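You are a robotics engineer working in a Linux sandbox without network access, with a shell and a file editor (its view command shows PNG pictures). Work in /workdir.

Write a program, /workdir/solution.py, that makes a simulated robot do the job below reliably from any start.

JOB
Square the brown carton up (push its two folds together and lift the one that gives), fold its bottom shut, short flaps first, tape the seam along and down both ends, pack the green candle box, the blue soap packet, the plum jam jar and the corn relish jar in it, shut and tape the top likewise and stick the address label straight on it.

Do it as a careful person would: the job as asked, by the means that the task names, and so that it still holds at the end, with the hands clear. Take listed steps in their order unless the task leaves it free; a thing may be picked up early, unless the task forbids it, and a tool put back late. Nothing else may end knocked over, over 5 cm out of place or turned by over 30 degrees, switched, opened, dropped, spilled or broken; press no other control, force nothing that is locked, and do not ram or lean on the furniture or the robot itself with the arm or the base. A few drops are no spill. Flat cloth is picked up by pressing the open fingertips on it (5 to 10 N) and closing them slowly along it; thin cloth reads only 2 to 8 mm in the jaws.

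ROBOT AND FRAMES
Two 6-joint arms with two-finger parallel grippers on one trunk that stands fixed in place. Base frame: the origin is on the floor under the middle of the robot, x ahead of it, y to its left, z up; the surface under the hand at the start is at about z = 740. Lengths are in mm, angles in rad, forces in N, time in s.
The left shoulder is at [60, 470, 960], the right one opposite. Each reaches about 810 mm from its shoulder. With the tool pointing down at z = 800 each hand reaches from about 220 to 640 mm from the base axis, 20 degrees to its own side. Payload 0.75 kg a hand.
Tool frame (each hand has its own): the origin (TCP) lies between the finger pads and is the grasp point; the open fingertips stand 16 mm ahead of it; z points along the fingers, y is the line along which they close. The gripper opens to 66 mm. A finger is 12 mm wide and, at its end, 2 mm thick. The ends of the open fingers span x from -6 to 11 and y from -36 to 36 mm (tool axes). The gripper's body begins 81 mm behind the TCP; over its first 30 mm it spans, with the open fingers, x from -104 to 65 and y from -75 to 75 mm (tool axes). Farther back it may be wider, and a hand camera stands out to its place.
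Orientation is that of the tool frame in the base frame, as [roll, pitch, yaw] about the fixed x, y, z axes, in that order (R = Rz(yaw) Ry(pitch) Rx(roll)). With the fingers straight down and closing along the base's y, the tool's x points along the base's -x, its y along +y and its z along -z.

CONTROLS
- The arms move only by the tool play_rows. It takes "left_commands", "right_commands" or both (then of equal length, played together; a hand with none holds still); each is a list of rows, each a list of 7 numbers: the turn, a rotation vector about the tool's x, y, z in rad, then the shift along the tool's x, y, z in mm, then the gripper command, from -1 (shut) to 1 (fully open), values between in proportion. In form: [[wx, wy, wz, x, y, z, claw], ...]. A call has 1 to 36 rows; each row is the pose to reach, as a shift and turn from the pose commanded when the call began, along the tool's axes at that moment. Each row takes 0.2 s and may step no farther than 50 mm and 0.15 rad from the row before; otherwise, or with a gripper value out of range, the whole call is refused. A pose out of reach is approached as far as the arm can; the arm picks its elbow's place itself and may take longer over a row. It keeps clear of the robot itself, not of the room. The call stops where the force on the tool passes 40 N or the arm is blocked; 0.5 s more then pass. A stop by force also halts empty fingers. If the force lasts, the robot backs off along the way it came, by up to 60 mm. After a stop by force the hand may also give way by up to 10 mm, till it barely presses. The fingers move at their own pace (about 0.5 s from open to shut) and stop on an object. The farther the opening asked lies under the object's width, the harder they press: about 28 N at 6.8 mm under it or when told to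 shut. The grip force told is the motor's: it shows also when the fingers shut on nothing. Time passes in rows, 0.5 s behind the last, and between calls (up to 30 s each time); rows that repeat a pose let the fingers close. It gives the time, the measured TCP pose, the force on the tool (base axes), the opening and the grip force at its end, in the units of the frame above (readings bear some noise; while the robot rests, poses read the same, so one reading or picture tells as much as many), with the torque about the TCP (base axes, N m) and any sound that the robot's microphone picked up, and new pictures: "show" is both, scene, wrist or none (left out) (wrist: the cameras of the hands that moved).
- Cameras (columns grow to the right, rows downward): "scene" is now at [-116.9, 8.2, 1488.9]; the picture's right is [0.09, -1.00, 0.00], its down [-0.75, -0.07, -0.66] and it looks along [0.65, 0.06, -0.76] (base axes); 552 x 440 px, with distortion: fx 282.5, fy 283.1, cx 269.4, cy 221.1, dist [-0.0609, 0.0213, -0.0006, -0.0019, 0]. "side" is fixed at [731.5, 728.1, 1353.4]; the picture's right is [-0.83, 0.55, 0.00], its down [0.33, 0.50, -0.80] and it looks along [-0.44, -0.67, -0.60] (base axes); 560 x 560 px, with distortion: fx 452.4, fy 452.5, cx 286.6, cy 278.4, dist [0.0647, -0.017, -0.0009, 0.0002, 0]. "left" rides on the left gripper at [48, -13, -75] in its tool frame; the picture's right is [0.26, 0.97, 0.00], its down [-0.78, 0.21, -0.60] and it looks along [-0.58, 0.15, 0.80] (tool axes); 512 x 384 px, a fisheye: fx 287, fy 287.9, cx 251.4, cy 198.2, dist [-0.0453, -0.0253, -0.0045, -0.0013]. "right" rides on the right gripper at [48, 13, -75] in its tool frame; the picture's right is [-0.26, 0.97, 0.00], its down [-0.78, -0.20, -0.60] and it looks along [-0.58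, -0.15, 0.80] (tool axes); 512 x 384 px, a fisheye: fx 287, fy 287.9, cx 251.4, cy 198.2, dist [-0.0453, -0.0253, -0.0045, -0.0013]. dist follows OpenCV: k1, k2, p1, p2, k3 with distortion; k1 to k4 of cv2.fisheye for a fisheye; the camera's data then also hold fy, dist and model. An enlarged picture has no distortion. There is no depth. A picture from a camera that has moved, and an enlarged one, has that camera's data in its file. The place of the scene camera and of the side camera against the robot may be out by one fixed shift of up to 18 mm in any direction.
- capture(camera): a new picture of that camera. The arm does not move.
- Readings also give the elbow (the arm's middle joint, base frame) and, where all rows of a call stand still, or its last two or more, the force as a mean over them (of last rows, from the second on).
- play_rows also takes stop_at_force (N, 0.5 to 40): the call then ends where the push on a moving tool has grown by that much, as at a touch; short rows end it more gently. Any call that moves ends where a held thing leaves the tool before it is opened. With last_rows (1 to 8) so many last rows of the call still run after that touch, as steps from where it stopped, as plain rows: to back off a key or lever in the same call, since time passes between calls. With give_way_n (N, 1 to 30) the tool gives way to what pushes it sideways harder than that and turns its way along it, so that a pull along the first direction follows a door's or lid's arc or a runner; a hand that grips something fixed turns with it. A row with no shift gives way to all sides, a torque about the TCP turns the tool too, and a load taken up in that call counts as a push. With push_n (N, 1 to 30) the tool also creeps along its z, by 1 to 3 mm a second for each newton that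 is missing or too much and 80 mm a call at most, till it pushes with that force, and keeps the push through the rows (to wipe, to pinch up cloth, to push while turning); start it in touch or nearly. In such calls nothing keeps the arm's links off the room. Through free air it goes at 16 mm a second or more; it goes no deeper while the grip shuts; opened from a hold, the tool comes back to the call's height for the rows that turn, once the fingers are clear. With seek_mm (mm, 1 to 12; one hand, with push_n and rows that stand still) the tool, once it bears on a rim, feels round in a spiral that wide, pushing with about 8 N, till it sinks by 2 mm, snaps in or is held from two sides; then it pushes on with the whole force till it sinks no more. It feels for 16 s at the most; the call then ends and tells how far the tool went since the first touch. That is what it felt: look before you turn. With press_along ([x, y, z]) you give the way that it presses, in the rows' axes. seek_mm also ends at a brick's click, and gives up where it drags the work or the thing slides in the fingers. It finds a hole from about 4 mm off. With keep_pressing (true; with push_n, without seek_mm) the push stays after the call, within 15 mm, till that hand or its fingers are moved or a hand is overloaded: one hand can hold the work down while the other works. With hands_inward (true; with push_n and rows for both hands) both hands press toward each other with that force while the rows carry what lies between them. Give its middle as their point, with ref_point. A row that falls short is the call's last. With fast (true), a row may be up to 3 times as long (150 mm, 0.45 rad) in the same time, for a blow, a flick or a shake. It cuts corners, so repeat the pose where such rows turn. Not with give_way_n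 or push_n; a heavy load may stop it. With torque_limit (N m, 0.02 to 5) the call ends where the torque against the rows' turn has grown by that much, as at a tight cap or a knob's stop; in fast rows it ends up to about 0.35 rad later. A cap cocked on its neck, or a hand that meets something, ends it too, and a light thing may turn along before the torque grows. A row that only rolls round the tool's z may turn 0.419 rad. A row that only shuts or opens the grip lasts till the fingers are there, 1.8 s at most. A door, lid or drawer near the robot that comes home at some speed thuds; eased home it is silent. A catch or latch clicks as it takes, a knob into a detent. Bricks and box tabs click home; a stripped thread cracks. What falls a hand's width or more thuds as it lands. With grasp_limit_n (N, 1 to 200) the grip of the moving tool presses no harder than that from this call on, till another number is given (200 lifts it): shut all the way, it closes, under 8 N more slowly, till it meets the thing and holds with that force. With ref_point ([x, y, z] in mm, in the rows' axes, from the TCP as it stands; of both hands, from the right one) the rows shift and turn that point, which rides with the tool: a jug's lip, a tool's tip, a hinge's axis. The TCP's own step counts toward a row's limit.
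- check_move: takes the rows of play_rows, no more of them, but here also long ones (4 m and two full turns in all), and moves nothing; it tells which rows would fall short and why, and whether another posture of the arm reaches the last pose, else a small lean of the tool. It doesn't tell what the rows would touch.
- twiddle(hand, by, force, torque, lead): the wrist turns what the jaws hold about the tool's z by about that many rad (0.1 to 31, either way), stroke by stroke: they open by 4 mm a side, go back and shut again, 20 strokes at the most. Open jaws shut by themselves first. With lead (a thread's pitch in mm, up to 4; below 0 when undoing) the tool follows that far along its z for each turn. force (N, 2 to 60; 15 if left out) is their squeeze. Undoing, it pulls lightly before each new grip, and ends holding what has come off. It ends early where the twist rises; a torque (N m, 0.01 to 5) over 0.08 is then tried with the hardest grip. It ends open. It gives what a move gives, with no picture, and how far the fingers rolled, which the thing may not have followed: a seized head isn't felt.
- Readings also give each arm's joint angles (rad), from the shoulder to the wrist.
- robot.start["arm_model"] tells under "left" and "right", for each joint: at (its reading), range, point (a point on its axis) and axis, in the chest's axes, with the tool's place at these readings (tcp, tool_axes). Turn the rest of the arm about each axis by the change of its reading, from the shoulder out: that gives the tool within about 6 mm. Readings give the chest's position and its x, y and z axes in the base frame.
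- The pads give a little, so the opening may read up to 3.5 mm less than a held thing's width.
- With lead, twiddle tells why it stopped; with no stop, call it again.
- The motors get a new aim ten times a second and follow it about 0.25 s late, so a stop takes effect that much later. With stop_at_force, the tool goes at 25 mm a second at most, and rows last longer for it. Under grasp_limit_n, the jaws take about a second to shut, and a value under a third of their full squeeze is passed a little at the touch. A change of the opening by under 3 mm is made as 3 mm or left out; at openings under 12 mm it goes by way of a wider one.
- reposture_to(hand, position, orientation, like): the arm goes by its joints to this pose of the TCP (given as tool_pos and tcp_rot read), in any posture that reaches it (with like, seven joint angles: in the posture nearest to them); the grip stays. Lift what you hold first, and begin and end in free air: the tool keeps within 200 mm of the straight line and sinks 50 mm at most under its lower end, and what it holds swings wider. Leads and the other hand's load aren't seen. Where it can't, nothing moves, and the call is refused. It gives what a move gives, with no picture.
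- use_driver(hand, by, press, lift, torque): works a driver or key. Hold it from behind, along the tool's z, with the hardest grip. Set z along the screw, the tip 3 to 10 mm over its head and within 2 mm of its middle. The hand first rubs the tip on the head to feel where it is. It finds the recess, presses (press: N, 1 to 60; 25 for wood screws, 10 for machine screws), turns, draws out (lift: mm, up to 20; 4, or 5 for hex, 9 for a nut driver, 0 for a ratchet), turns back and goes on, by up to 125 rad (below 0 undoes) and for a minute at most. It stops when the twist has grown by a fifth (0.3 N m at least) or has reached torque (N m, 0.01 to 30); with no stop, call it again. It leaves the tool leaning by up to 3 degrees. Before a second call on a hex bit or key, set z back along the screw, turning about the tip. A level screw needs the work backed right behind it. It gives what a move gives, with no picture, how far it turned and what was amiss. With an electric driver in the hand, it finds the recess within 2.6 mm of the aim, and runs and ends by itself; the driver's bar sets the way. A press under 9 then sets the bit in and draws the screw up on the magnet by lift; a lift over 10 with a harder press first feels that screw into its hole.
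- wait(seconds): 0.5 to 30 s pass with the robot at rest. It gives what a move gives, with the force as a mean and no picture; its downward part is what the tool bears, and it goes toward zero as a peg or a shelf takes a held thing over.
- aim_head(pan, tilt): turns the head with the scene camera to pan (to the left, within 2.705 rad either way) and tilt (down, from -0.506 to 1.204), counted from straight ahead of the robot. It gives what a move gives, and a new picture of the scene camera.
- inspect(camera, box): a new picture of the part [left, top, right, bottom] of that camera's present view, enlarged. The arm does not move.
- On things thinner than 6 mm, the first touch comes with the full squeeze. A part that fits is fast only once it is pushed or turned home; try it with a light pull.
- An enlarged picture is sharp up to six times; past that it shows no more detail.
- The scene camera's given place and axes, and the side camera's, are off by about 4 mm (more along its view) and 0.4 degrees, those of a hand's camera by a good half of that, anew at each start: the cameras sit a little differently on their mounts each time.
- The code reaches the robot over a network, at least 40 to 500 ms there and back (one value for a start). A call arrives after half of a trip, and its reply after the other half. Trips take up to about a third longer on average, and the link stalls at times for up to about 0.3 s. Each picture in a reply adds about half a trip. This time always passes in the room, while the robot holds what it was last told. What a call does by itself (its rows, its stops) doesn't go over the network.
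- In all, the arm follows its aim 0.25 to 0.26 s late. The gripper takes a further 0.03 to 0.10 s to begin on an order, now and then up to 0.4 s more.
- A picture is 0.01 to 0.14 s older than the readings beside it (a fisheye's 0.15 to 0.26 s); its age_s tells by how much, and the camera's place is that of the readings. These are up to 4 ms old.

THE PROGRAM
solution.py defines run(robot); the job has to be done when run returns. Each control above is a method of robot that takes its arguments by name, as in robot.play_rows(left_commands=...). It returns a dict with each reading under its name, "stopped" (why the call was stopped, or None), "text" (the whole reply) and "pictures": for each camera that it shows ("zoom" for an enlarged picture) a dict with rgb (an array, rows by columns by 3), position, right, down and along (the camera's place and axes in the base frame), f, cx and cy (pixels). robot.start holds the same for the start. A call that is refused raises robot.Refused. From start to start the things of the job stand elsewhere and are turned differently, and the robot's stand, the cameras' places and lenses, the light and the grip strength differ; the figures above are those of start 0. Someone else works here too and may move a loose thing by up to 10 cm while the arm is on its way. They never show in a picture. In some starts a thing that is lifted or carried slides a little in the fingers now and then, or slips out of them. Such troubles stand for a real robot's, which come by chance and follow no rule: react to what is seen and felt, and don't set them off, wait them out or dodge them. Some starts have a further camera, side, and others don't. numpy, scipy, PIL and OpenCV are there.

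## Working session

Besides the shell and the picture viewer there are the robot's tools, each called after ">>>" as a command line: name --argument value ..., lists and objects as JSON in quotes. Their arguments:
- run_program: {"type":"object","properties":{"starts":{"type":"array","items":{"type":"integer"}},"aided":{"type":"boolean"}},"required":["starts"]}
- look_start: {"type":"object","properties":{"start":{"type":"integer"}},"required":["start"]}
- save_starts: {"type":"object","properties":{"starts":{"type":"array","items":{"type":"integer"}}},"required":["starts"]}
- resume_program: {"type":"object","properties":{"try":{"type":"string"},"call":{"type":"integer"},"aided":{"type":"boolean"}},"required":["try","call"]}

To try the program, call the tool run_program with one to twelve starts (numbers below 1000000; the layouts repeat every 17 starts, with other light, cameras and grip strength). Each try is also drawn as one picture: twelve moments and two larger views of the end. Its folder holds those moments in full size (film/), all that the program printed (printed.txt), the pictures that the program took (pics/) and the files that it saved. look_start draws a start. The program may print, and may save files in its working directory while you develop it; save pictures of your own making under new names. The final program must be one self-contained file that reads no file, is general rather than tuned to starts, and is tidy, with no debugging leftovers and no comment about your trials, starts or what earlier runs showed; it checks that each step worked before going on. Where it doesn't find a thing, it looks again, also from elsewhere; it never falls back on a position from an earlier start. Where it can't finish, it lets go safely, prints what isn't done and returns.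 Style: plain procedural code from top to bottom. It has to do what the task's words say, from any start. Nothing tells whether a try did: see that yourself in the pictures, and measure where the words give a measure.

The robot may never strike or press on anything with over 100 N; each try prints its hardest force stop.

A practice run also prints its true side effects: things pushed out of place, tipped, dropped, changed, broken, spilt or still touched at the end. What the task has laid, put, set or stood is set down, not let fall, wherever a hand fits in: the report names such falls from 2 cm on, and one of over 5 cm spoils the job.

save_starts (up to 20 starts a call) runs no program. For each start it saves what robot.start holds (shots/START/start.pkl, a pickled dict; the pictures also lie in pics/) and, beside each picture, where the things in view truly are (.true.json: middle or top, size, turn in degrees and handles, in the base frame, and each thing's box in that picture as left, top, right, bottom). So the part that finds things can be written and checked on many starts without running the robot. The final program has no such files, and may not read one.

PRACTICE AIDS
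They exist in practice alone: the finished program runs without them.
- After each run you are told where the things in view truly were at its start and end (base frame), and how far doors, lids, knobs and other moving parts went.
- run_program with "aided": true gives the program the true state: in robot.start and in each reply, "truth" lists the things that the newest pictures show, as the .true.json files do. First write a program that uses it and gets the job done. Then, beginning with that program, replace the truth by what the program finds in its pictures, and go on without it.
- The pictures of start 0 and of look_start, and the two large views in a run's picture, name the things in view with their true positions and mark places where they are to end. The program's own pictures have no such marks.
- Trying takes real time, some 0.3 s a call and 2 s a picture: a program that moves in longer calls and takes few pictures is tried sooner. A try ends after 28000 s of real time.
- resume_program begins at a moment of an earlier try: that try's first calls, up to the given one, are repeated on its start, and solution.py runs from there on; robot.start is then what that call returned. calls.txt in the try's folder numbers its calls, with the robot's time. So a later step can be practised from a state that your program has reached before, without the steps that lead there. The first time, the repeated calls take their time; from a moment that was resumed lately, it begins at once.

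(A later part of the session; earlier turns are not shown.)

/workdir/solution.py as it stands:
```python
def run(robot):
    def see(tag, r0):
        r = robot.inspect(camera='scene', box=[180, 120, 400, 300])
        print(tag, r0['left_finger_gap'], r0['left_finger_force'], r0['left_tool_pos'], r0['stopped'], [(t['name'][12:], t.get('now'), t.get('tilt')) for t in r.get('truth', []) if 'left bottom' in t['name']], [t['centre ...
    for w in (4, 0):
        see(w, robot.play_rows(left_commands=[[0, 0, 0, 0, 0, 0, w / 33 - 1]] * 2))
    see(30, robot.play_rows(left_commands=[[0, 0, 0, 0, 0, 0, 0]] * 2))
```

View /workdir/tmp/m.png

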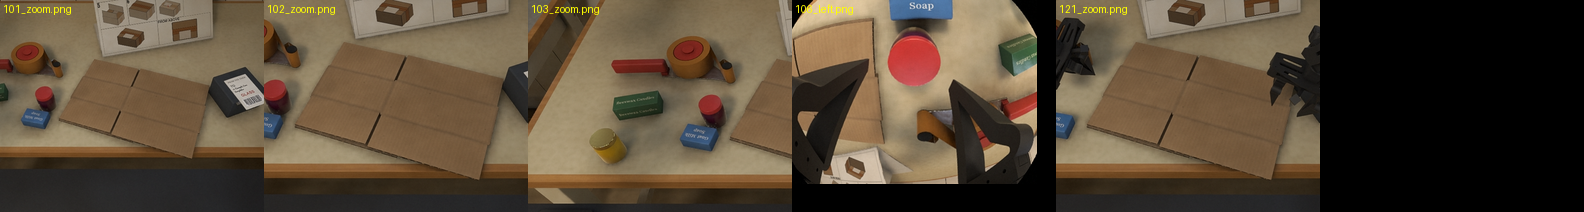

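```bash
cd /workdir && ls && wc -l core.py model.py sight.py look1.py work*.py && cp fallback_124.py solution.py && cat work1.py
```

```text
core.py
dev.py
dry.py
dry_more.py
fallback_101.py
fallback_120.py
fallback_124.py
final.py
final_solution.py
lib2.py
look1.py
mk.py
model.py
old
pics
runs
shots
sight.py
solution.py
stages.txt
start0
tmp
vis.py
work1.py
work2.py
work3.py
work4.py
work5.py
   571 core.py
    58 model.py
   254 sight.py
   265 look1.py
   465 work1.py
   340 work2.py
   287 work3.py
   148 work4.py
   147 work5.py
  2535 total


# ------------------------------------------------- squaring and standing up

STATION_YAW = 35.0


def left_fold(wall, share):
    """Where the left fold is; once the carton is half open, it comes that share of the way to the right one."""
    box = WORLD['box']
    come = share * SHORT * np.diff(np.interp([box['wall'], wall], [48, 88], [0, 1]))[0]
    return box['middle'] + ((LONG + SHORT * cosd(box['wall'])) / 2 - come) * box['u']


def left_fold_keys(walls, share, swing, tilt, offset):
    """The edge of the shut left fingertips is at the left fold, which stays on the table."""
    u, n = box_axes()
    keys = []
    for wall in walls:
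        point = left_fold(wall, share) + u + offset * n + np.interp(wall, [40, 52, 88], [5, 8.5, 11]) * Z
        R = turn(u, -tilt) @ turn(Z, swing) @ leaning(-u, max(19, wall - 56))
        keys.append((point - R @ [11, 0, 16], R, 0))
    return keys


def right_fold_keys(walls, share, offset, flip):
    """The outer right fingertip sits in the groove of the right fold and leads it along its arc.

    From square on, the inner fingertip presses on top and the outer one lies behind the wall.
    """
    u, n = box_axes()

    def key(wall, radius, inward, up, lean, opening, finger):
        along = inward - LONG - 1 - radius * cosd(wall)
        point = left_fold(wall, share) + along * u + offset * n + (4.5 + radius * sind(wall) + up) * Z
        return tips_at(point, axes(u * sind(lean) - Z * cosd(lean), flip * u), opening, finger * flip)

    keys = []
    for wall in walls:
        if wall <= 88:
            keys.append(key(wall, SHORT - np.interp(wall, [30, 80], [0, 6]), 0, 0,
                            np.interp(wall, [20, 60], [15, 12]), 54, -1))
        elif wall == 89:
            keys.append(key(88, SHORT, 45, -3, 0, 44, 1))
        elif wall == 91:
            keys.append(key(88, SHORT, 57, -3, 25, OPEN, 1))
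        else:
            keys.append(key(wall, SHORT, 55 - 28 * np.tan(np.radians(wall - 90)), -3, 25, OPEN, 1))
    return keys


def fold_path(hand, walls, way):
    """From above the table beside the fold, then along its arc."""
    keys = (left_fold_keys if hand == 'left' else right_fold_keys)(np.maximum(walls, WORLD['box']['wall']), *way)
    out = 12 * SIDE[hand] * box_axes()[0]
    return [shifted(keys[0], out + 50 * Z), shifted(keys[0], out + 8 * Z), *keys,
            shifted(keys[-1], out + 10 * Z), shifted(keys[-1], 2 * out + 45 * Z)]


def fold_ways():
    """How each hand is best turned to its fold, and how the two share the way."""
    def best(hand, ways, walls):
        return ways[choose(hand, [fold_path(hand, walls, way) for way in ways])[0]]

    walls = [2, 8, 30, 60, 88, 91, 128]
    offset = best('right', [(0.4, offset, flip) for offset in (0, 20, -20, 35) for flip in (1, -1)], walls)[1]
    left = best('left', [(share, swing, tilt, across) for swing in (0, -20, 20) for tilt in (0, 20, 35)
                         for share in (0.8, 0.4, 0) for across in (0, 35, -25) if abs(across - offset) < 50],
                [2, 30, 55, 70, 88])
    return {'left': left, 'right': best('right', [(left[0], offset, flip) for flip in (1, -1)], walls)}


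def press_folds(force):
    for hand in HANDS:
        ARM[hand]['force'] = -force * SIDE[hand] * WORLD['box']['u']


def span():
    return np.linalg.norm(pose('left')[0] - pose('right')[0])


def leave_folds():
    u = WORLD['box']['u']
    ease(*HANDS)
    play({h: [shifted(aim(h), 14 * SIDE[h] * u + up * Z) for up in (4, 50)] for h in HANDS}, step=12)
    look_at_carton()


def free_carton():
    """Two fingertips slide the flat carton out from under the robot's stand and away from the feeder."""
    def options():
        keys = [tips_at(WORLD['box']['middle'] - a * u + 10 * Z, leaning(heading(yaw), 0, flip), 50)
                for a in (70, 110, 30) for yaw in (50, 90, 10) for flip in (-1, 1)]
        return [[shifted(k, 50 * Z), shifted(k, 9 * Z), k, shifted(k, way), shifted(k, way + 50 * Z)] for k in keys]

    for _ in range(4):
        u, n = box_axes()
        ahead = 205 - WORLD['box']['middle'][0] + (LONG + SHORT) / 2 * abs(u[0]) + (HIGH / 2 + FLAP) * abs(n[0])
        low = [shifted(key, -10 * Z) for key in fold_path('right', [2, 8, 30], fold_ways()['right'])]
        aside = 18 - room_along('right', low, 'feeder')
        if max(ahead, aside) < 10:
            return
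        way = (ahead > 0) * (ahead + 10) * X + (aside > 0) * (aside + 20) * u
        log('   option: drag', way)
        keys = approach({'right': options}, look_at_carton)['right']
        move('right', keys[1], step=20)
        feel({'right': -Z}, 30)
        bear('right', 11)
        nudge('right', way, step=7)
        note('dragged')
        ease('right')
        move('right', keys[-1])
        set_box(middle=WORLD['box']['middle'] + way)
        look_at_carton()


def lift_fold(ways, walls, height):
    """The left fingertips stand on the table; the right one pushes the carton against them and lifts.

    If the carton opens, this returns each hand's keys for the angles in walls, put right by what was felt.
    """
    keys = approach({h: lambda h=h: [fold_path(h, walls[h], ways[h])] for h in HANDS}, look_at_carton)
    u = WORLD['box']['u']
    play({h: k[1:2] for h, k in keys.items()}, step=20)
    if not feel({h: -Z for h in HANDS}, 39):
        raise Trouble('the hands do not feel the table')
    level = pose('right')[0][2] + height
    log('touch', *[(pose(h)[0] - keys[h][2][0])[2].round(1) for h in HANDS])
    if (pose('right')[0] - keys['right'][2][0])[2] > -1:
        WORLD['blocks']['feeder'][1][:] += 10
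        raise Trouble('the right hand has met something above the table')
    for along in (0, 7, 7):
        nudge('right', along * u + np.clip(level - pose('right')[0][2], -2, 2 if along else height) * Z, step=5)
    if not feel({'right': u}, 36):
        return None
    for force in (10, 20):
        press_folds(force)
        play({h: [aim(h)] for h in HANDS})
    note(f"squeezed at {pose('right')[0][2] - level + height:.1f}")
    keys = {h: [shifted(key, aim(h)[0] - k[2][0]) for key in k[2:]] for h, k in keys.items()}
    before = span()
    move('right', *keys['right'][1:3], step=8)
    press_folds(13)
    play({'left': [aim('left')], 'right': keys['right'][3:7]}, step=12)
    note(f'lifted {span() - before:.1f}'); peek()
    if -26 < span() - before < -6 and lag('left', Z) > -5 and (push('right', u) > 4 or DRY):
        return keys
    ease(*HANDS)
    play({'left': [aim('left')], 'right': keys['right'][5::-1]}, step=12)
    return None


def catch_fold(ways, walls):
    """Take both folds of a carton that has sunk back half way."""
    keys = approach({h: lambda h=h: [fold_path(h, walls[h], ways[h])] for h in HANDS}, look_at_carton)
    play({h: k[1:2] for h, k in keys.items()}, step=20)
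    feel({'left': -Z}, 39)
    keys['left'] = [shifted(key, (pose('left')[0] - keys['left'][2][0] + 4) * Z) for key in keys['left']]
    play({h: k[2:3] for h, k in keys.items()}, step=6)
    press_folds(8)
    play({h: k[2:9] for h, k in keys.items()}, step=12)
    return {h: k[2:] for h, k in keys.items()}


def step_behind_wall(holding, behind):
    """The inner right fingertip holds the upper wall while the outer one steps over the edge."""
    ARM['right']['force'] = -8 * Z
    for _ in range(3):
        move('right', holding, step=8, bend=4)
        bear('right', 14)
        jaws('right', OPEN)
        move('right', *behind, step=8, bend=4)
        note('caged'); peek()
        if lag('right', -Z) < 22:
            return
    raise Trouble('the fingertip is not behind the wall')


def square_up():
    """Push the folds together and lift the right one; bend the walls past square to set them."""
    rise = [2, *range(8, 89, 4)]
    walls = {'left': rise, 'right': [*rise, 89, 91, *range(92, 129, 4), *range(124, 99, -4)]}
    for height in (9, 10.5, 7.5, 12, 6, 9):
        ways = fold_ways()
        keys = lift_fold(ways, walls, height) if WORLD['box']['wall'] < 8 else catch_fold(ways, walls)
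        if keys:
            break
        leave_folds()
    else:
        raise Trouble('no fold gives')
    square, u = len(rise), WORLD['box']['u']
    for force, first, last in ((10, 7, 12), (6, 12, 17), (3, 17, square)):
        press_folds(force)
        play({h: k[first:last] for h, k in keys.items()}, step=14)
        note('arc')
    step_behind_wall(keys['right'][square], keys['right'][square + 1:square + 4])
    set_box(middle=left_fold(88, ways['left'][0]) - (LONG / 2 - 12 + SHORT / 2 * cosd(112)) * u, wall=112)
    ease('left')
    move('left', *keys['left'][-2:])
    park('left')
    bear('right', 13)
    for first in (square + 4, square + 8):
        move('right', *keys['right'][first:first + 4], step=12)
        bear('right', 12)
        note('bent'); peek()
    move('right', *keys['right'][square + 12:-2], step=12)
    look_at_carton(walls=(0, -20, 20, -45, -70))
    if WORLD['box']['wall'] < 80:
        raise Trouble('the carton did not open')


def upper_wall():
    """The middle of the lying carton's upper wall."""
    box = WORLD['box']
    return (box['middle'] - SHORT / 2 * cosd(box['wall']) * box['u']
            + (SHORT * sind(box['wall']) + 1.5 * CARD) * Z)


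def carrying_keys(slant, offset, delay, flip):
    """Pinch the upper bottom flap, then carry the carton, bottom up, to the station."""
    u, n = box_axes()
    start, goal = upper_wall(), WORLD['station']

    def key(wall, M, bent, opening):
        flap, normal = M @ [0, cosd(bent), sind(bent)], M @ [0, -sind(bent), cosd(bent)]
        point = wall + M @ [offset, HIGH / 2, 0] + (FLAP - 17) * flap
        return point, axes(M[:, 0] * sind(slant) - flap * cosd(slant), flip * normal), opening

    lying = np.c_[u, n, Z]
    pinch = key(start, lying, 22, OPEN)
    keys = [shifted(pinch, -55 * pinch[1][:, 2] - 20 * Z), shifted(pinch, -10 * Z), shifted(pinch, 0, 0)]
    for t, height in ((0, 125), (0.05, 175), (0.15, 190), (0.3, 200), (0.5, 200), (0.75, 190), (1, 170), (1, 132)):
        M = turn(Z, (STATION_YAW - yaw_of(u)) * t**delay) @ turn(u, 90 * t) @ lying
        middle = (start + (goal - start) * t) * [1, 1, 0] + (TABLE + height) * Z
        keys.append(key(middle + M @ [-20 * t, 0, SHORT / 2], M, np.interp(t, [0.5, 1], [22, 3]), 0))
    return keys + [shifted(keys[-1], 0, OPEN), shifted(keys[-1], -55 * keys[-1][1][:, 2], OPEN)]


def stand_up():
    """The left hand keeps the carton open while the right one takes it and stands it up."""
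    def holding(along):
        keys = [tips_at(upper_wall() + along * WORLD['box']['u'], slanting(azimuth, lean, flip), 0)
                for azimuth in (180, 210, 240) for lean in (25, 40) for flip in (1, -1)]
        return [[shifted(k, 45 * Z), shifted(k, -3 * Z), shifted(k, 60 * Z)] for k in keys]

    over_base = np.clip(100 + SHORT * cosd(WORLD['box']['wall']), 0, 55)  # pressed beyond its base, it may tip
    along = next((a for a in np.arange(over_base, 100, 15) if rate('left', holding(a))[0] > 20), 100)
    held = approach({'left': lambda: holding(along)}, look_at_carton, ('carton',))['left']
    ARM['left']['force'] = -5 * Z
    move('left', held[1], step=12)
    note('left holds')
    ease('right')
    nudge('right', 45 * Z - 15 * WORLD['box']['u'], step=12)
    look_at_carton(walls=(0, -25, -60))
    if WORLD['box']['wall'] > 125:
        nudge('left', SHORT * (sind(122) - sind(WORLD['box']['wall'])) * Z, step=6)
        look_at_carton(walls=(0, -25, -60))
    if WORLD['box']['wall'] < 75:
        raise Trouble('the carton fell shut again')
    turned = max(0, yaw_of(WORLD['box']['u']) - 97)
    ways = [(slant - turned, offset, delay, flip) for slant in (35, 45, 25) for offset in (0, -35)
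            for delay in (1, 0.5, 2) for flip in (1, -1)]
    keys = approach({'right': lambda: [carrying_keys(*way) for way in ways]}, look_at_carton)['right']
    move('right', keys[1], step=15)
    move('right', keys[2], keys[2], keys[2], step=5)
    note('pinched')
    if not 1 < gap('right') < 7:
        raise Trouble('the flap is not between the fingers')
    ease('left')
    move('left', held[2], step=20)
    park('left')
    WORLD['doubts'].append({'state': 'standing', 'middle': WORLD['station'], 'u': heading(STATION_YAW), 'wall': 82})
    move('right', *keys[3:-3], step=22)
    if gap('right') < 1:
        raise Trouble('the carton slipped out of the fingers')
    move('right', keys[-3], step=8); peek(); note('down')
    jaws('right', OPEN)
    move('right', keys[-1], step=15)
    set_box(**WORLD['doubts'][-1])
    look_at_carton(walls=(0, -15, 12))


def open_carton():
    if WORLD['box']['state'] == 'lying':
        WORLD['doubts'] = [{'state': 'lying', 'u': WORLD['box']['u'], 'wall': wall} for wall in (2.2, 25, 45, 85, 115)]
        clear_goods()
        if WORLD['box']['wall'] < 8:
            free_carton()
            clear_goods()
        if WORLD['box']['wall'] < 84:
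            square_up()
        stand_up()


# --------------------------------------------------------- folding the flaps

def front_wall():
    """The middle of the front wall's upper crease, also while the carton is askew."""
    wall = WORLD['box']['wall']
    return at((SHORT / 2 + 2) * cosd(wall), (SHORT / 2 + 2) * sind(wall), 0)


def draw_into_place(middle, yaw):
    """Pinch the front flap from above and draw the carton there."""
    def keys(tilt, lean, flip):
        def key(crease, u, opening, tilt):
            R = turn(u, -tilt) @ axes(-Z * cosd(lean) - u * sind(lean), flip * np.cross(Z, u))
            return tips_at(crease + 40 * u + tilt / 2 * np.cross(Z, u) + 61 * Z, R, opening)

        place = middle + (SHORT / 2 + 2) * heading(yaw + 90) + (at(0, 0, -1)[2] - TABLE) * Z
        pinch = key(front_wall(), WORLD['box']['u'], OPEN, tilt)
        return [shifted(pinch, 50 * Z), pinch, shifted(pinch, 0, 0), key(place, heading(yaw), 0, 0)]

    way = approach({'left': lambda: [keys(tilt, lean, flip) for tilt in (0, 15) for lean in (0, 10, 20)
                                     for flip in (1, -1)]}, look_at_carton)['left']
    move('left', way[1], step=15)
    jaws('left', 0)
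    if not 1 < gap('left') < 7:
        raise Trouble('the front flap is not between the fingers')
    move('left', way[3], step=12)
    set_box(middle=middle - SHORT / 2 * cosd(WORLD['box']['wall']) * heading(yaw), u=heading(yaw))


def release_flap():
    jaws('left', OPEN)
    nudge('left', 60 * Z)


def taping_place():
    """Where the left arm can bear the gun at both ends of the carton, and the gun's handle passes the leaflet."""
    for yaw in range(34 if WORLD['box']['state'] == 'standing' else 41, 48):
        middle = WORLD['station'] + np.interp(WORLD['station'][0], [365, 392], [2.8, 1.2]) * (yaw - 34) * Y
        handle = middle + np.outer([330, 380, 435], heading(yaw)) + (at(0, 0, -10)[2] - TABLE) * Z
        if distance_to_block(handle, WORLD['blocks']['leaflet']).min() > 42:
            break
    log('   option: yaw', yaw)
    return middle, yaw + 2


def turn_for_taping():
    middle, yaw = taping_place()
    for slack in (13, 18, 24):
        lack = yaw - yaw_of(WORLD['box']['u'])
        if abs(lack) < 3.2 and np.linalg.norm(WORLD['box']['middle'] - middle) < slack:
            return
        draw_into_place(middle, yaw + np.clip(lack / 2, -1.5, 2))
        release_flap()
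        look_at_carton()


def squaring_keys(lean):
    """Push the near flap beside the pinched wall: the carton comes square and the flap folds in."""
    u, n = box_axes()

    def key(wall, inward, height, opening, across):
        back = -u * cosd(wall) - n * sind(wall)
        out = np.cross(back, Z)
        point = front_wall() - (LONG / 2 + 2) * u + across * back + (2 - inward) * out + (height - 2) * Z
        return tips_at(point, leaning(-out, lean, -1), opening)

    wall = min(WORLD['box']['wall'], 90)
    steps = ((0, 66, 3, 60, 53), (15, 66, 5, 60, 53), (30, 64, 6, 54, 56), (45, 60, 6, 44, 61),
             (60, 56, 5, 28, 68), (75, 52, 4, 16, 78), (90, 48, 2, 0, 80), (105, 46, 0, 0, 80))
    return [key(wall - 8, -25, 64, 60, 53), key(wall, 0, 64, 60, 53)] + [
        key(90, r * sind(fold) + more, r * cosd(fold), opening, across)
        for fold, r, more, opening, across in steps]


def creasing_keys(end, first, last, roll, flip):
    """Astride an end wall, one finger folds the short flap in and squeezes it against the wall.

    Bent that far, the flap springs back only to level.
    """
    u, n = box_axes()
    R = axes(-(Z * cosd(roll) + n * sind(roll)) * cosd(24) - end * u * sind(24), flip * end * u)
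    steps = ((0, 66, 66), (25, 62, 66), (45, 56, 66), (70, 50, 66), (90, 48, 66), (110, 48, 66),
             (125, 47, 58), (140, 44, 44), (155, 40, 26), (165, 38, 15), (170, 38, 8))
    keys = [tips_at(on_short_flap(end, 0, r, fold), R, opening, -flip)
            for fold, r, opening in steps if first <= fold <= last]
    way_out = [k for k in keys[:0:-1]] + [shifted(keys[1], 55 * Z - 15 * end * u)]
    return [shifted(keys[0], 20 * end * u + 8 * Z)] + keys + way_out


def crease(hand, end, first, last=170):
    keys = approach({hand: lambda: [creasing_keys(end, first, last, roll, flip)
                                    for roll in (0, 10, 20, 30, -10) for flip in (1, -1)]},
                    look_at_carton)[hand]
    half = len(keys) // 2 + 1
    move(hand, *keys[1:half], step=6)
    note('creased')
    move(hand, *keys[half:], step=10)


def fold_bottom_short_flaps():
    draw_into_place(WORLD['station'], STATION_YAW)
    for _ in range(3):
        look_at_carton(walls=(0, -15, 15))
        keys = approach({'right': lambda: [squaring_keys(lean) for lean in (55, 50)]}, look_at_carton)['right']
        move('right', *keys[1:], step=6)
        note('squared')
        set_box(middle=WORLD['station'], wall=88, folds=[0, 0, 0, 95])
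        look_at_carton()
        if abs(WORLD['box']['wall'] - 90) < 7:
            break
        move('right', *keys[::-1], step=12)
        set_box(folds=[0, 0, 0, 15])
    else:
        raise Trouble('the carton does not come square')
    R = aim('right')[1]
    move('right', tips_at(on_short_flap(-1, 0, 48, 80), R, 0), tips_at(on_short_flap(-1, 0, 52, 50), R, 10),
         tips_at(at(-128, 0, 48), R, 40), tips_at(at(-140, 0, 10), R, 56), tips_at(at(-136, 0, -22), R, 56),
         tips_at(at(-127, 0, -22), R, 56), step=14)
    release_flap()
    set_box(folds=[0, 0, 0, 50])
    crease('left', 1, 0)
    set_box(folds=[0, 92, 0, 50])
    withdraw('right', 30)
    crease('right', -1, 25)
    set_box(folds=[0, 92, 0, 92])
    look_at_carton()


def long_flap_keys(side, a, first, R):
    keys = [tips_at(on_long_flap(side, a, 60, fold), R, 0) for fold in range(first, 91, 15)]
    return [shifted(keys[0], (25 - first) * side * box_axes()[1]), *keys, shifted(keys[-1], -5 * Z)]


def front_flap_options(first):
    return [long_flap_keys(1, 88, first, slanting(azimuth, lean, flip))
            for azimuth in (-90, -110) for lean in (40, 46) for flip in (1, -1)]


def back_flap_keys(first):
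    """The shut fingers fold the back flap; in five more keys one of them reaches over the seam."""
    R = slanting(40, 43, 1)
    point, raised = on_long_flap(-1, 80, 60, 90) - 6 * Z, turn(turn(Z, 40) @ box_axes()[0], 12) @ R
    return [*long_flap_keys(-1, 80, first, R), *[tips_at(point, raised, w, 1) for w in (0, 22, 44, OPEN)],
            tips_at(point - 4 * Z, R, OPEN, 1)]


def hold_seam(keys):
    """The right hand takes over both long flaps, which frees the left one."""
    set_box(folds=[88, 92, 88, 92])
    WORLD['doubts'] = [{'folds': [50, 92, back, 92]} for back in (50, -40)]
    note('folded'); peek()
    move('right', *keys, step=7, bend=4)
    bear('right', 9)
    note('holding')
    n = box_axes()[1]
    move('left', shifted(aim('left'), 20 * n + 40 * Z), shifted(aim('left'), 100 * n + 100 * Z))
    if likeliest(look_at_carton(), [{}, *WORLD['doubts']]) or lag('right', -Z) > 32:
        raise Trouble('the long flaps are not held shut')


def hold_taped_seam():
    keys = approach({'right': lambda: [[shifted(back_flap_keys(0)[-1], up * Z) for up in (60, 0)]]}, look_at_carton)
    move('right', keys['right'][1], step=10)
    bear('right', 9)


def fold_long_flaps():
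    first = -45 if min(WORLD['box']['folds']) < 0 else 0
    keys = approach({'left': lambda: front_flap_options(first), 'right': lambda: [back_flap_keys(first)]}, look_at_carton)
    play({'left': keys['left'][1:], 'right': keys['right'][1:-5]}, step=7)
    hold_seam(keys['right'][-5:])
```

```bash
cd /workdir && cat work5.py && cat work3.py
```

```text
# ------------------------------------------------------------ the whole job

def draw_gun_clear():
    """Flaps that no tape holds yet spring up, so from the near end the gun goes round the carton."""
    position, R = pose('left')
    (a, b, c), (u, n) = where(position + R @ WORLD['hold'][0]), box_axes()
    if where(position)[0] < -100 and b < 100:
        roll(on_near_wall(-152, min(c, 30)), *WAY_TO_NEAR_END[::-1], step=15)
    else:
        nudge('left', (c < 3 and a > 110) * max(0, 150 - a) * u)
        nudge('left', (a > 130) * max(0, 130 - b) * n)
        nudge('left', max(0, 50 - c) * Z)


def set_down():
    """Put what the left hand holds back where it was taken."""
    if not WORLD['held'] or gap('left') < 12:
        return
    name, keys = WORLD['held']
    if name in GOODS:
        nudge('left', max(0, keys[1][0][2] + 200 - aim('left')[0][2]) * Z)
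        travel('left', choose('left', [keys[:2]])[1], 0)
        move('left', shifted(keys[1], Z, 0), step=12)
        let_go(keys[1][2])
    else:
        draw_gun_clear()
        put_gun_back()
    set_thing(name, [*WORLD['things'][name][0][:2], WORLD['things'][name][1]])


def give_up_load():
    """What cannot be put back is lowered until something bears it."""
    if WORLD['held']:
        name, WORLD['held'], ARM['left']['load'] = WORLD['held'][0], None, None
        set_thing(name, [*WORLD['things'][name][0][:2], WORLD['things'][name][1]])
        if gap('left') > 12:
            feel({'left': -Z}, 400, 5)


def back_off(hand):
    if aim(hand)[2] == 0 and gap(hand) > 1:
        jaws(hand, min(OPEN, gap(hand) + 25))
    withdraw(hand, 30, step=10)
    nudge(hand, 50 * Z, step=15)


def stand_back():
    """After a mishap, put the load back, stop pressing, let go of all but the label and take the hands clear."""
    do_if_possible((set_down,))
    ease(*HANDS)
    if WORLD['label']:
        do_if_possible((back_off, 'left'), (raise_label,), (park, 'left'))
    else:
        do_if_possible((back_off, 'right'), (set_down,), (set_down,), (give_up_load,), (back_off, 'left'),
                       (park, 'right'), (park, 'left'))


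def look_again():
    """Find the carton, in any of the states that a mishap may have left it in, and the loose things."""
    yaws = range(-45, 46, 15)
    set_box(**likeliest(zoom(WORLD['blocks']['carton'][0], 400), [{}, *WORLD['doubts']], yaws))
    look_at_carton(yaws, reach=200, hands_free=True)
    if WORLD['taped'] != 'upright':
        look_at_goods()


def attempt(step, *arguments):
    """Each step can be begun again from what the cameras show."""
    WORLD['doubts'] = []
    for mishaps in range(6):
        try:
            if mishaps and 'station' in WORLD:
                look_again()
                if WORLD['box']['state'] != 'lying' and min(WORLD['box']['folds']) > 30 and not WORLD['label']:
                    do_if_possible((push_into_place,))
            return step(*arguments)
        except Exception as trouble:
            print(f'{step.__name__}: {trouble}'); log_trouble(trouble)
            stand_back()
    raise Trouble('given up')


def seal():
    """Shut the long flaps and tape them, unless that is done; tape over what is left bare."""
    if WORLD['taped'] != WORLD['box']['state']:
        if WORLD['box']['folds'][0] < 0:
            shut_top()
        else:
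            fold_long_flaps()
        tape_seam()
    for passes in range(3):
        bare = bare_places()
        if not bare.any():
            return
        if bare.mean() > 0.6:
            WORLD['taped'] = None
        if passes == 2 or not WORLD['taped']:
            raise Trouble('the tape does not cover the seam and both ends')
        look_at_goods()
        do_if_possible((push_into_place,))
        hold_taped_seam()
        tape_seam()


def check_gun():
    look_at_goods()
    straighten_gun()


def turn_top_up():
    if bottom_is_up():
        set_box(state='standing', folds=[90, 92, 90, 92])
        clear_goods()
        if yaw_of(WORLD['box']['u']) > 39:
            turn_to(STATION_YAW)
        turn_over()
        if bottom_is_up():
            raise Trouble('the carton has not turned over')
    set_box(state='upright', folds=[0, 0, 0, 0])
    look_at_carton()


JOB = {'finding the things': [(survey,), (calibrate,)],
       'squaring the carton up': [(open_carton,)],
       'shutting and taping the bottom': [(fold_bottom_short_flaps,), (turn_for_taping,), (seal,), (check_gun,)],
       'turning the carton over': [(turn_top_up,), (turn_for_taping,), (spread_flaps,)],
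       **{f'packing the {name}': [(pack, name)] for name in PLACES},
       'shutting and taping the top': [(seal,)],
       'sticking the label on': [(lay_label,), (let_label_go,), (press_label,)],
       'putting the tape gun back': [(check_gun,)]}


def run(robot):
    connect(robot)
    WORLD.update(blocks={}, things={}, held=None, label=None, taped=None)
    for done, steps in enumerate(JOB.values()):
        try:
            for step in steps:
                attempt(*step)
        except Trouble:
            if WORLD['label']:
                do_if_possible((feel, {'right': -Z}, 210, 5), (let_label_go,))
            print('Not done:', ', '.join(list(JOB)[done:]))
            return
    print('The carton is packed, taped and labelled.')


# --------------------------------------------------- turning over and packing

FLOOR = 2 * CARD + TABLE - RIM['upright']
# Where each good goes: a, b, height over the floor, its tilt as it is let go, the hand's pitch.
PLACES = {'green candle box': (38, -56, 0, 20, 0), 'blue soap packet': (38, -55, 40, 16, 0),
          'plum jam jar': (68, 20, 0, 0, 12), 'corn relish jar': (0, 20, 0, 0, -15)}


def flipping_keys(hand, aside, yaw, way, lead, swing, flip):
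    """Two fingertips on one long wall roll the carton over; shut tips (way=0) are its pivot.

    The tips hold on card only where they meet it nearly square.
    """
    start, first = WORLD['box']['middle'], yaw_of(WORLD['box']['u'])
    keys = []
    for share, angle, height in ((0, 0, 110), (0, 0, 145), (1, 0, 165), (1, 12, 175), (1, 28, 188), (1, 50, 190),
                                 (1, 70, 186), (1, 90, 178), (1, 110, 170), (1, 130, 163), (1, 150, 150),
                                 (1, 168, 128), (1, 183, 104), (1, 183, 72)):
        out = heading(first + share * (yaw - first) + 90 * SIDE[hand])
        point = start + share * (WORLD['station'] + aside * Y - start) + (SHORT / 2 + 3) * out + height * Z
        roll = way * (angle + lead)
        along, slant = turn(out, roll) @ np.cross(out, Z), 12 * cosd(roll) + swing * sind(roll)
        slant += 6 * cosd(roll) * (height < 100)
        keys.append(tips_at(point, axes(-turn(along, slant) @ out, flip * along), OPEN * abs(way)))
    return [shifted(keys[0], SIDE[hand] * out * box_axes()[1]) for out in (35, 8)] + keys


def turning_keys(side, yaw, swing, flip):
    off = yaw_of(WORLD['box']['u']) - yaw
    lean = 66 if WORLD['box']['state'] == 'upright' and min(WORLD['box']['folds']) < 30 else 50
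    R, way = slanting(swing - 90 * side, lean, flip), 85 * np.radians(abs(off) + 2)
    return [tips_at(at(85 * side * np.sign(off), side * (SHORT / 2 + 9 + b), c), R, 0)
            for b, c in ((55, 10), (15, -22), (-way, -22), (55, -5))]


def turn_to(yaw):
    """Push the long walls near opposite ends."""
    keys = approach({h: lambda h=h: [turning_keys(SIDE[h], yaw, swing, flip) for swing in (0, -20) for flip in (1, -1)]
                     for h in HANDS}, look_at_carton)
    play({h: k[1:] for h, k in keys.items()}, step=7)
    set_box(u=heading(yaw))
    look_at_carton()


def pushing_keys(azimuth, way, swing, lean, flip):
    inward, half = turn(Z, azimuth) @ WORLD['box']['u'], (SHORT if azimuth % 180 else LONG) / 2
    return [tips_at(at(0, 0, c) + (on - half - 9) * inward, slanting(azimuth + swing, lean, flip), 0)
            for on, c in ((-25, 25), (-14, -22), (way, -22), (way - 25, 25))]


def push_into_place():
    """Push the shut carton back to where it is taped, by the middle of one wall at a time."""
    middle, yaw = taping_place()
    for hand, azimuth in (('left', 180), ('right', 0), ('left', -90), ('right', 90)):
        way = (middle - WORLD['box']['middle']) @ turn(Z, azimuth) @ WORLD['box']['u']
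        if way > 18:
            keys = approach({hand: lambda: [pushing_keys(azimuth, way, swing, lean, flip) for swing in (0, -25, 35, 65)
                                            for lean in (50, 35, 20) for flip in (1, -1)]}, look_at_carton)[hand]
            move(hand, *keys[1:], step=7)
            park(hand)
            look_at_carton()
    if abs(yaw_of(WORLD['box']['u']) - yaw) > 5:
        turn_to(yaw)
        park(*HANDS)


def turn_over():
    def options(hand, *place):
        ways = [(way, lead, swing) for lead in (15, 32) for swing in (6, -6) for way in (1, -1)]
        return [flipping_keys(hand, *place, *way, flip) for way in (ways if hand == 'right' else [(0, 0, 0)])
                for flip in (1, -1)]

    plan = max([(aside, yaw) for aside in (0, 25, 50) for yaw in (24, 12, 0)],
               key=lambda plan: sum(rate(h, options(h, *plan))[0] for h in HANDS))
    log('   option', plan)
    keys = approach({h: lambda h=h: options(h, *plan) for h in HANDS}, look_at_carton)
    n = box_axes()[1]
    inward = {h: -SIDE[h] * n for h in HANDS}
    play({h: k[1:2] for h, k in keys.items()}, step=15)
    before = {h: lag(h, inward[h]) for h in HANDS}
    for _ in range(8):
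        play({h: [shifted(aim(h), 4 * inward[h])] for h in HANDS})
        if sum(lag(h, inward[h]) - before[h] for h in HANDS) > 7 or DRY:
            break
    else:
        raise Trouble('the carton is not between the hands')
    fix = {h: n * ((pose(h)[0] - k[2][0]) @ n) for h, k in keys.items()}
    for h in HANDS:
        ARM[h]['force'] = 8 * inward[h]
    play({h: [shifted(k[2], fix[h])] * 2 for h, k in keys.items()})
    log(fix); note('clamped')
    for a, b in ((3, 4), (4, 10), (10, 16)):
        across = unit((keys['left'][b - 1][0] - keys['right'][b - 1][0]) * [1, 1, 0])
        for h in HANDS:
            inward[h] = -SIDE[h] * across
            ARM[h]['force'] = 8 * inward[h]
        play({h: [shifted(key, fix[h]) for key in k[a:b]] for h, k in keys.items()}, step=8, bend=5)
        note(f'key {b}'); peek()
    set_box(state='upright', folds=[0, 0, 0, 0], wall=180 - WORLD['box']['wall'],
            middle=WORLD['station'] + plan[0] * Y, u=heading(plan[1]))
    ease(*HANDS)
    play({h: [shifted(aim(h), up * Z - out * inward[h]) for out, up in ((13, 0), (14, 0), (18, 60), (45, 85))]
          for h in HANDS}, step=10)


def spreading_keys(side, swing, flip):
    """The shut fingers lay a long flap outward from inside; it springs half way back."""
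    R = slanting(swing - 90 * side, 30, flip)
    keys = [tips_at(on_long_flap(side, 0, 62, fold) - side * box_axes()[1] * 9 * cosd(fold), R, 0)
            for fold in (22, 10, 0, -15, -30, -45, -60, -75, -82)]
    return [shifted(keys[0], 70 * Z), *keys, shifted(keys[-1], 110 * Z)]


def spread_flaps():
    keys = approach({h: lambda h=h: [spreading_keys(SIDE[h], swing, flip) for swing in (0, 25, -25) for flip in (1, -1)]
                     for h in HANDS}, look_at_carton, ('carton',))
    play({h: k[1:-1] for h, k in keys.items()}, step=9)
    note('spread'); peek()
    play({h: k[-1:] for h, k in keys.items()}, step=14)
    set_box(folds=[-40, 0, -40, 0])
    look_at_carton()
    park('right')


def grip_on(name, yaw, pitch):
    """The key that has a good between the open jaws, with the camera's side toward yaw."""
    centre, height = WORLD['things'][name][0], GOODS[name][2]
    return tips_at(centre + (height / 2 - 6 - 0.57 * height) * Z, leaning(heading(yaw), pitch), OPEN)


def grips_on(name, pitch):
    yaws = range(0, 360, 30) if 'jar' in name else WORLD['things'][name][1] + np.array([0, 180])
    return [grip_on(name, yaw, pitch) for yaw in yaws]


def take(name, options):
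    keys = grip(name, options, GOODS[name][1])
    position, R, _ = keys[1]
    centre, half, turned = WORLD['blocks'].pop(name)
    ARM['left']['load'] = np.array([[*R.T @ (centre + s * (half[0] - half[1]) * turned[:, 0] - position),
                                     np.hypot(half[1], half[2])] for s in (1, -1)])
    return keys


def let_go(opening):
    ARM['left']['load'] = WORLD['held'] = None
    jaws('left', opening)


def room_at(name, point, low_keys):
    """The room that a good at this point leaves to the carton, to the hand that packs it and to the left hand's keys."""
    half, turned = np.array(GOODS[name]) / 2, turn(Z, WORLD['things'][name][1])
    station = block(WORLD['station'] + 14 * Y, [LONG + 80, SHORT + 84, 400], turn(Z, 39))
    spread = block(WORLD['station'] + 20 * Y, [LONG + 10, SHORT + 120, 400], turn(Z, 44))
    return min(distance_to_block(point, station) - half[0], distance_to_block(point, spread) - 42,
               *[hand_room(shifted(key, 0, 0), (point, half, turned)) for key in low_keys])


def free_place(name, low_keys):
    """The nearest place out of the way among the other things, and how high a good is lifted to it."""
    start, radius = WORLD['things'][name][0], np.hypot(*GOODS[name][:2]) / 2 - 8 * ('jar' in name)
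    front = min(WORLD['things'][good][0][0] for good in GOODS)
    gun = WORLD['things']['red tape gun'][0]
    found = []
    for x in np.arange(max(front, 240), gun[0], 15):
        for y in np.arange(start[1], gun[1] + 160, 15):
            place = np.array([x, y, start[2]])
            room = np.min([distance_to_block(np.linspace(start, place, 12), other) - radius
                           for key, other in WORLD['blocks'].items() if key != name], 0)
            lift = 7 if room.min() >= min(12, room[0]) else 85
            cost = (np.linalg.norm(place - start) + lift + 20 * max(0, 35 - room_at(name, place, low_keys))
                    + 20 * max(0, 35 - room[-1]))
            found.append((cost, place, lift))
    return min(found, key=lambda f: f[0])[1:]


def set_aside(name, low_keys):
    def options():
        place, lift = free_place(name, low_keys)
        way = place - WORLD['things'][name][0]
        return [[shifted(k, 70 * Z), k, shifted(k, lift * Z, 0), (k[0] + way + lift * Z, turn(Z, swing) @ k[1], 0),
                 (k[0] + way, turn(Z, swing) @ k[1], 0)]
                for swing in (0, 50) for pitch in (0, 12, -12) for k in grips_on(name, pitch)]

    keys = take(name, options)
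    centre, yaw = WORLD['things'][name]
    place = centre + keys[-1][0] - keys[1][0]
    log('   option: slide', name, centre[:2], place[:2], (keys[2][0] - keys[1][0])[2], [round(room_at(name, p, low_keys)) for p in (centre, place)])
    move('left', *keys[2:], step=12)
    let_go(OPEN)
    set_thing(name, [*place[:2], yaw + angle_between(keys[1][1], keys[-1][1])])
    nudge('left', 80 * Z)


def clear_goods():
    """Set those goods aside that stand where the carton is made up."""
    low_keys = [flipping_keys('left', 15, yaw, 0, 0, 0, 1)[-1] for yaw in (24, 34)]
    if WORLD['box']['wall'] < 60:
        low_keys += fold_path('left', [2], fold_ways()['left'])[1:3]
    for name in sorted(GOODS, key=lambda name: -WORLD['things'][name][0][1]):
        if room_at(name, WORLD['things'][name][0], low_keys) <= 8:
            set_aside(name, low_keys)


def draw_open_carton(middle, yaw):
    """The right hand pinches the near flap from above and draws the carton there."""
    def keys(lean, flip):
        def key(middle, u, opening):
            n = np.cross(Z, u)
            point = middle - (LONG / 2 + 2) * u - 40 * n + (RIM['upright'] - TABLE + 56) * Z
            return tips_at(point, axes(n * sind(lean) - Z * cosd(lean), flip * u), opening)

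        pinch, there = key(WORLD['box']['middle'], WORLD['box']['u'], 50), key(middle, heading(yaw), 0)
        return [shifted(pinch, 50 * Z), pinch, there, shifted(there, 0, 50), shifted(there, 60 * Z, 50)]

    park('left')
    way = approach({'right': lambda: [keys(lean, flip) for lean in (0, 12) for flip in (1, -1)]}, look_at_carton)['right']
    move('right', way[1], step=15)
    jaws('right', 0)
    if not 1 < gap('right') < 7:
        raise Trouble('the near flap is not between the fingers')
    move('right', way[2], step=9)
    set_box(middle=middle, u=heading(yaw))
    jaws('right', 50)
    move('right', way[-1])
    park('right')
    look_at_carton()


def free_grips(name, least):
    """Ways to lift a good, empty where the carton is in the way; close to its flaps, the hand may lean away."""
    carton = WORLD['blocks']['carton']
    close = 'jar' not in name and distance_to_block(WORLD['things'][name][0], carton) < 70
    return [[shifted(k, 70 * Z), k, shifted(k, 110 * Z, 0)] if hand_room(k, carton) > least and (close or not more) else []
            for more in (0, 18) for k in grips_on(name, PLACES[name][4] + more)]


def fetch_out(name):
    """Draw the carton away from a good, as far as the feeder allows, and set the good aside."""
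    wall = np.linspace(at(-LONG / 2, -SHORT / 2, -50), at(LONG / 2, -SHORT / 2, -50), 9)
    way = max([0] + [way for way in range(20, 101, 10)
                     if distance_to_block(wall - way * Y, WORLD['blocks']['feeder']).min() > 18])
    draw_open_carton(WORLD['box']['middle'] - way * Y, yaw_of(WORLD['box']['u']))
    set_aside(name, [])
    park('left')


def packing_keys(name, pitch, offset):
    """Boxes go in tilted, so that the hand keeps off the back flap."""
    a, b, c, tilt, _ = PLACES[name]
    u = WORLD['box']['u']
    keys = []
    for inward, up, least in ((1, 185, 20), (1, 110, 10), (0.5, 50, 0), (0.3, 6, 0), (0, 0, 0)):
        R = turn(u, -max(tilt, least)) @ leaning(u, pitch)
        rise = GOODS[name][2] / 2 * cosd(tilt) + GOODS[name][1] / 2 * sind(tilt) + 4
        keys.append((at(a, b + inward * 1.6 * tilt, FLOOR + c + rise + up) + R @ offset, R, 0))
    return keys


def pack(name):
    (middle, yaw), least = taping_place(), -16
    if rate('left', free_grips(name, least))[1] is None:
        fetch_out(name)
        least = -40
    if np.linalg.norm(WORLD['box']['middle'] - middle) > 30 or abs(yaw_of(WORLD['box']['u']) - yaw) > 10:
        draw_open_carton(middle, yaw)
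    keys = take(name, lambda: free_grips(name, least))
    pitch = np.degrees(np.arcsin(keys[1][1][2, 0]))
    note('gripped')
    offset = keys[1][1].T @ (keys[1][0] - WORLD['things'][name][0])
    move('left', keys[2], step=20)
    keys = approach({'left': lambda: [packing_keys(name, pitch, offset)]}, look_at_carton)['left']
    try:
        move('left', *keys[1:3], step=16)
        settle('left')
        move('left', *keys[3:], step=7)
    except Trouble as trouble:
        print(f'{name}: {trouble}')
    note('placed'); peek()
    if (pose('left')[0] - keys[-1][0])[2] > (27 if gap('left') > 20 else 60):
        raise Trouble(f'the {name} has not gone into its place')
    let_go(min(OPEN, GOODS[name][1] + 14))
    withdraw('left', 35, step=10)
    move('left', *[shifted(k, 0, aim('left')[2]) for k in keys[1::-1]], step=20)
    see_goods()
```

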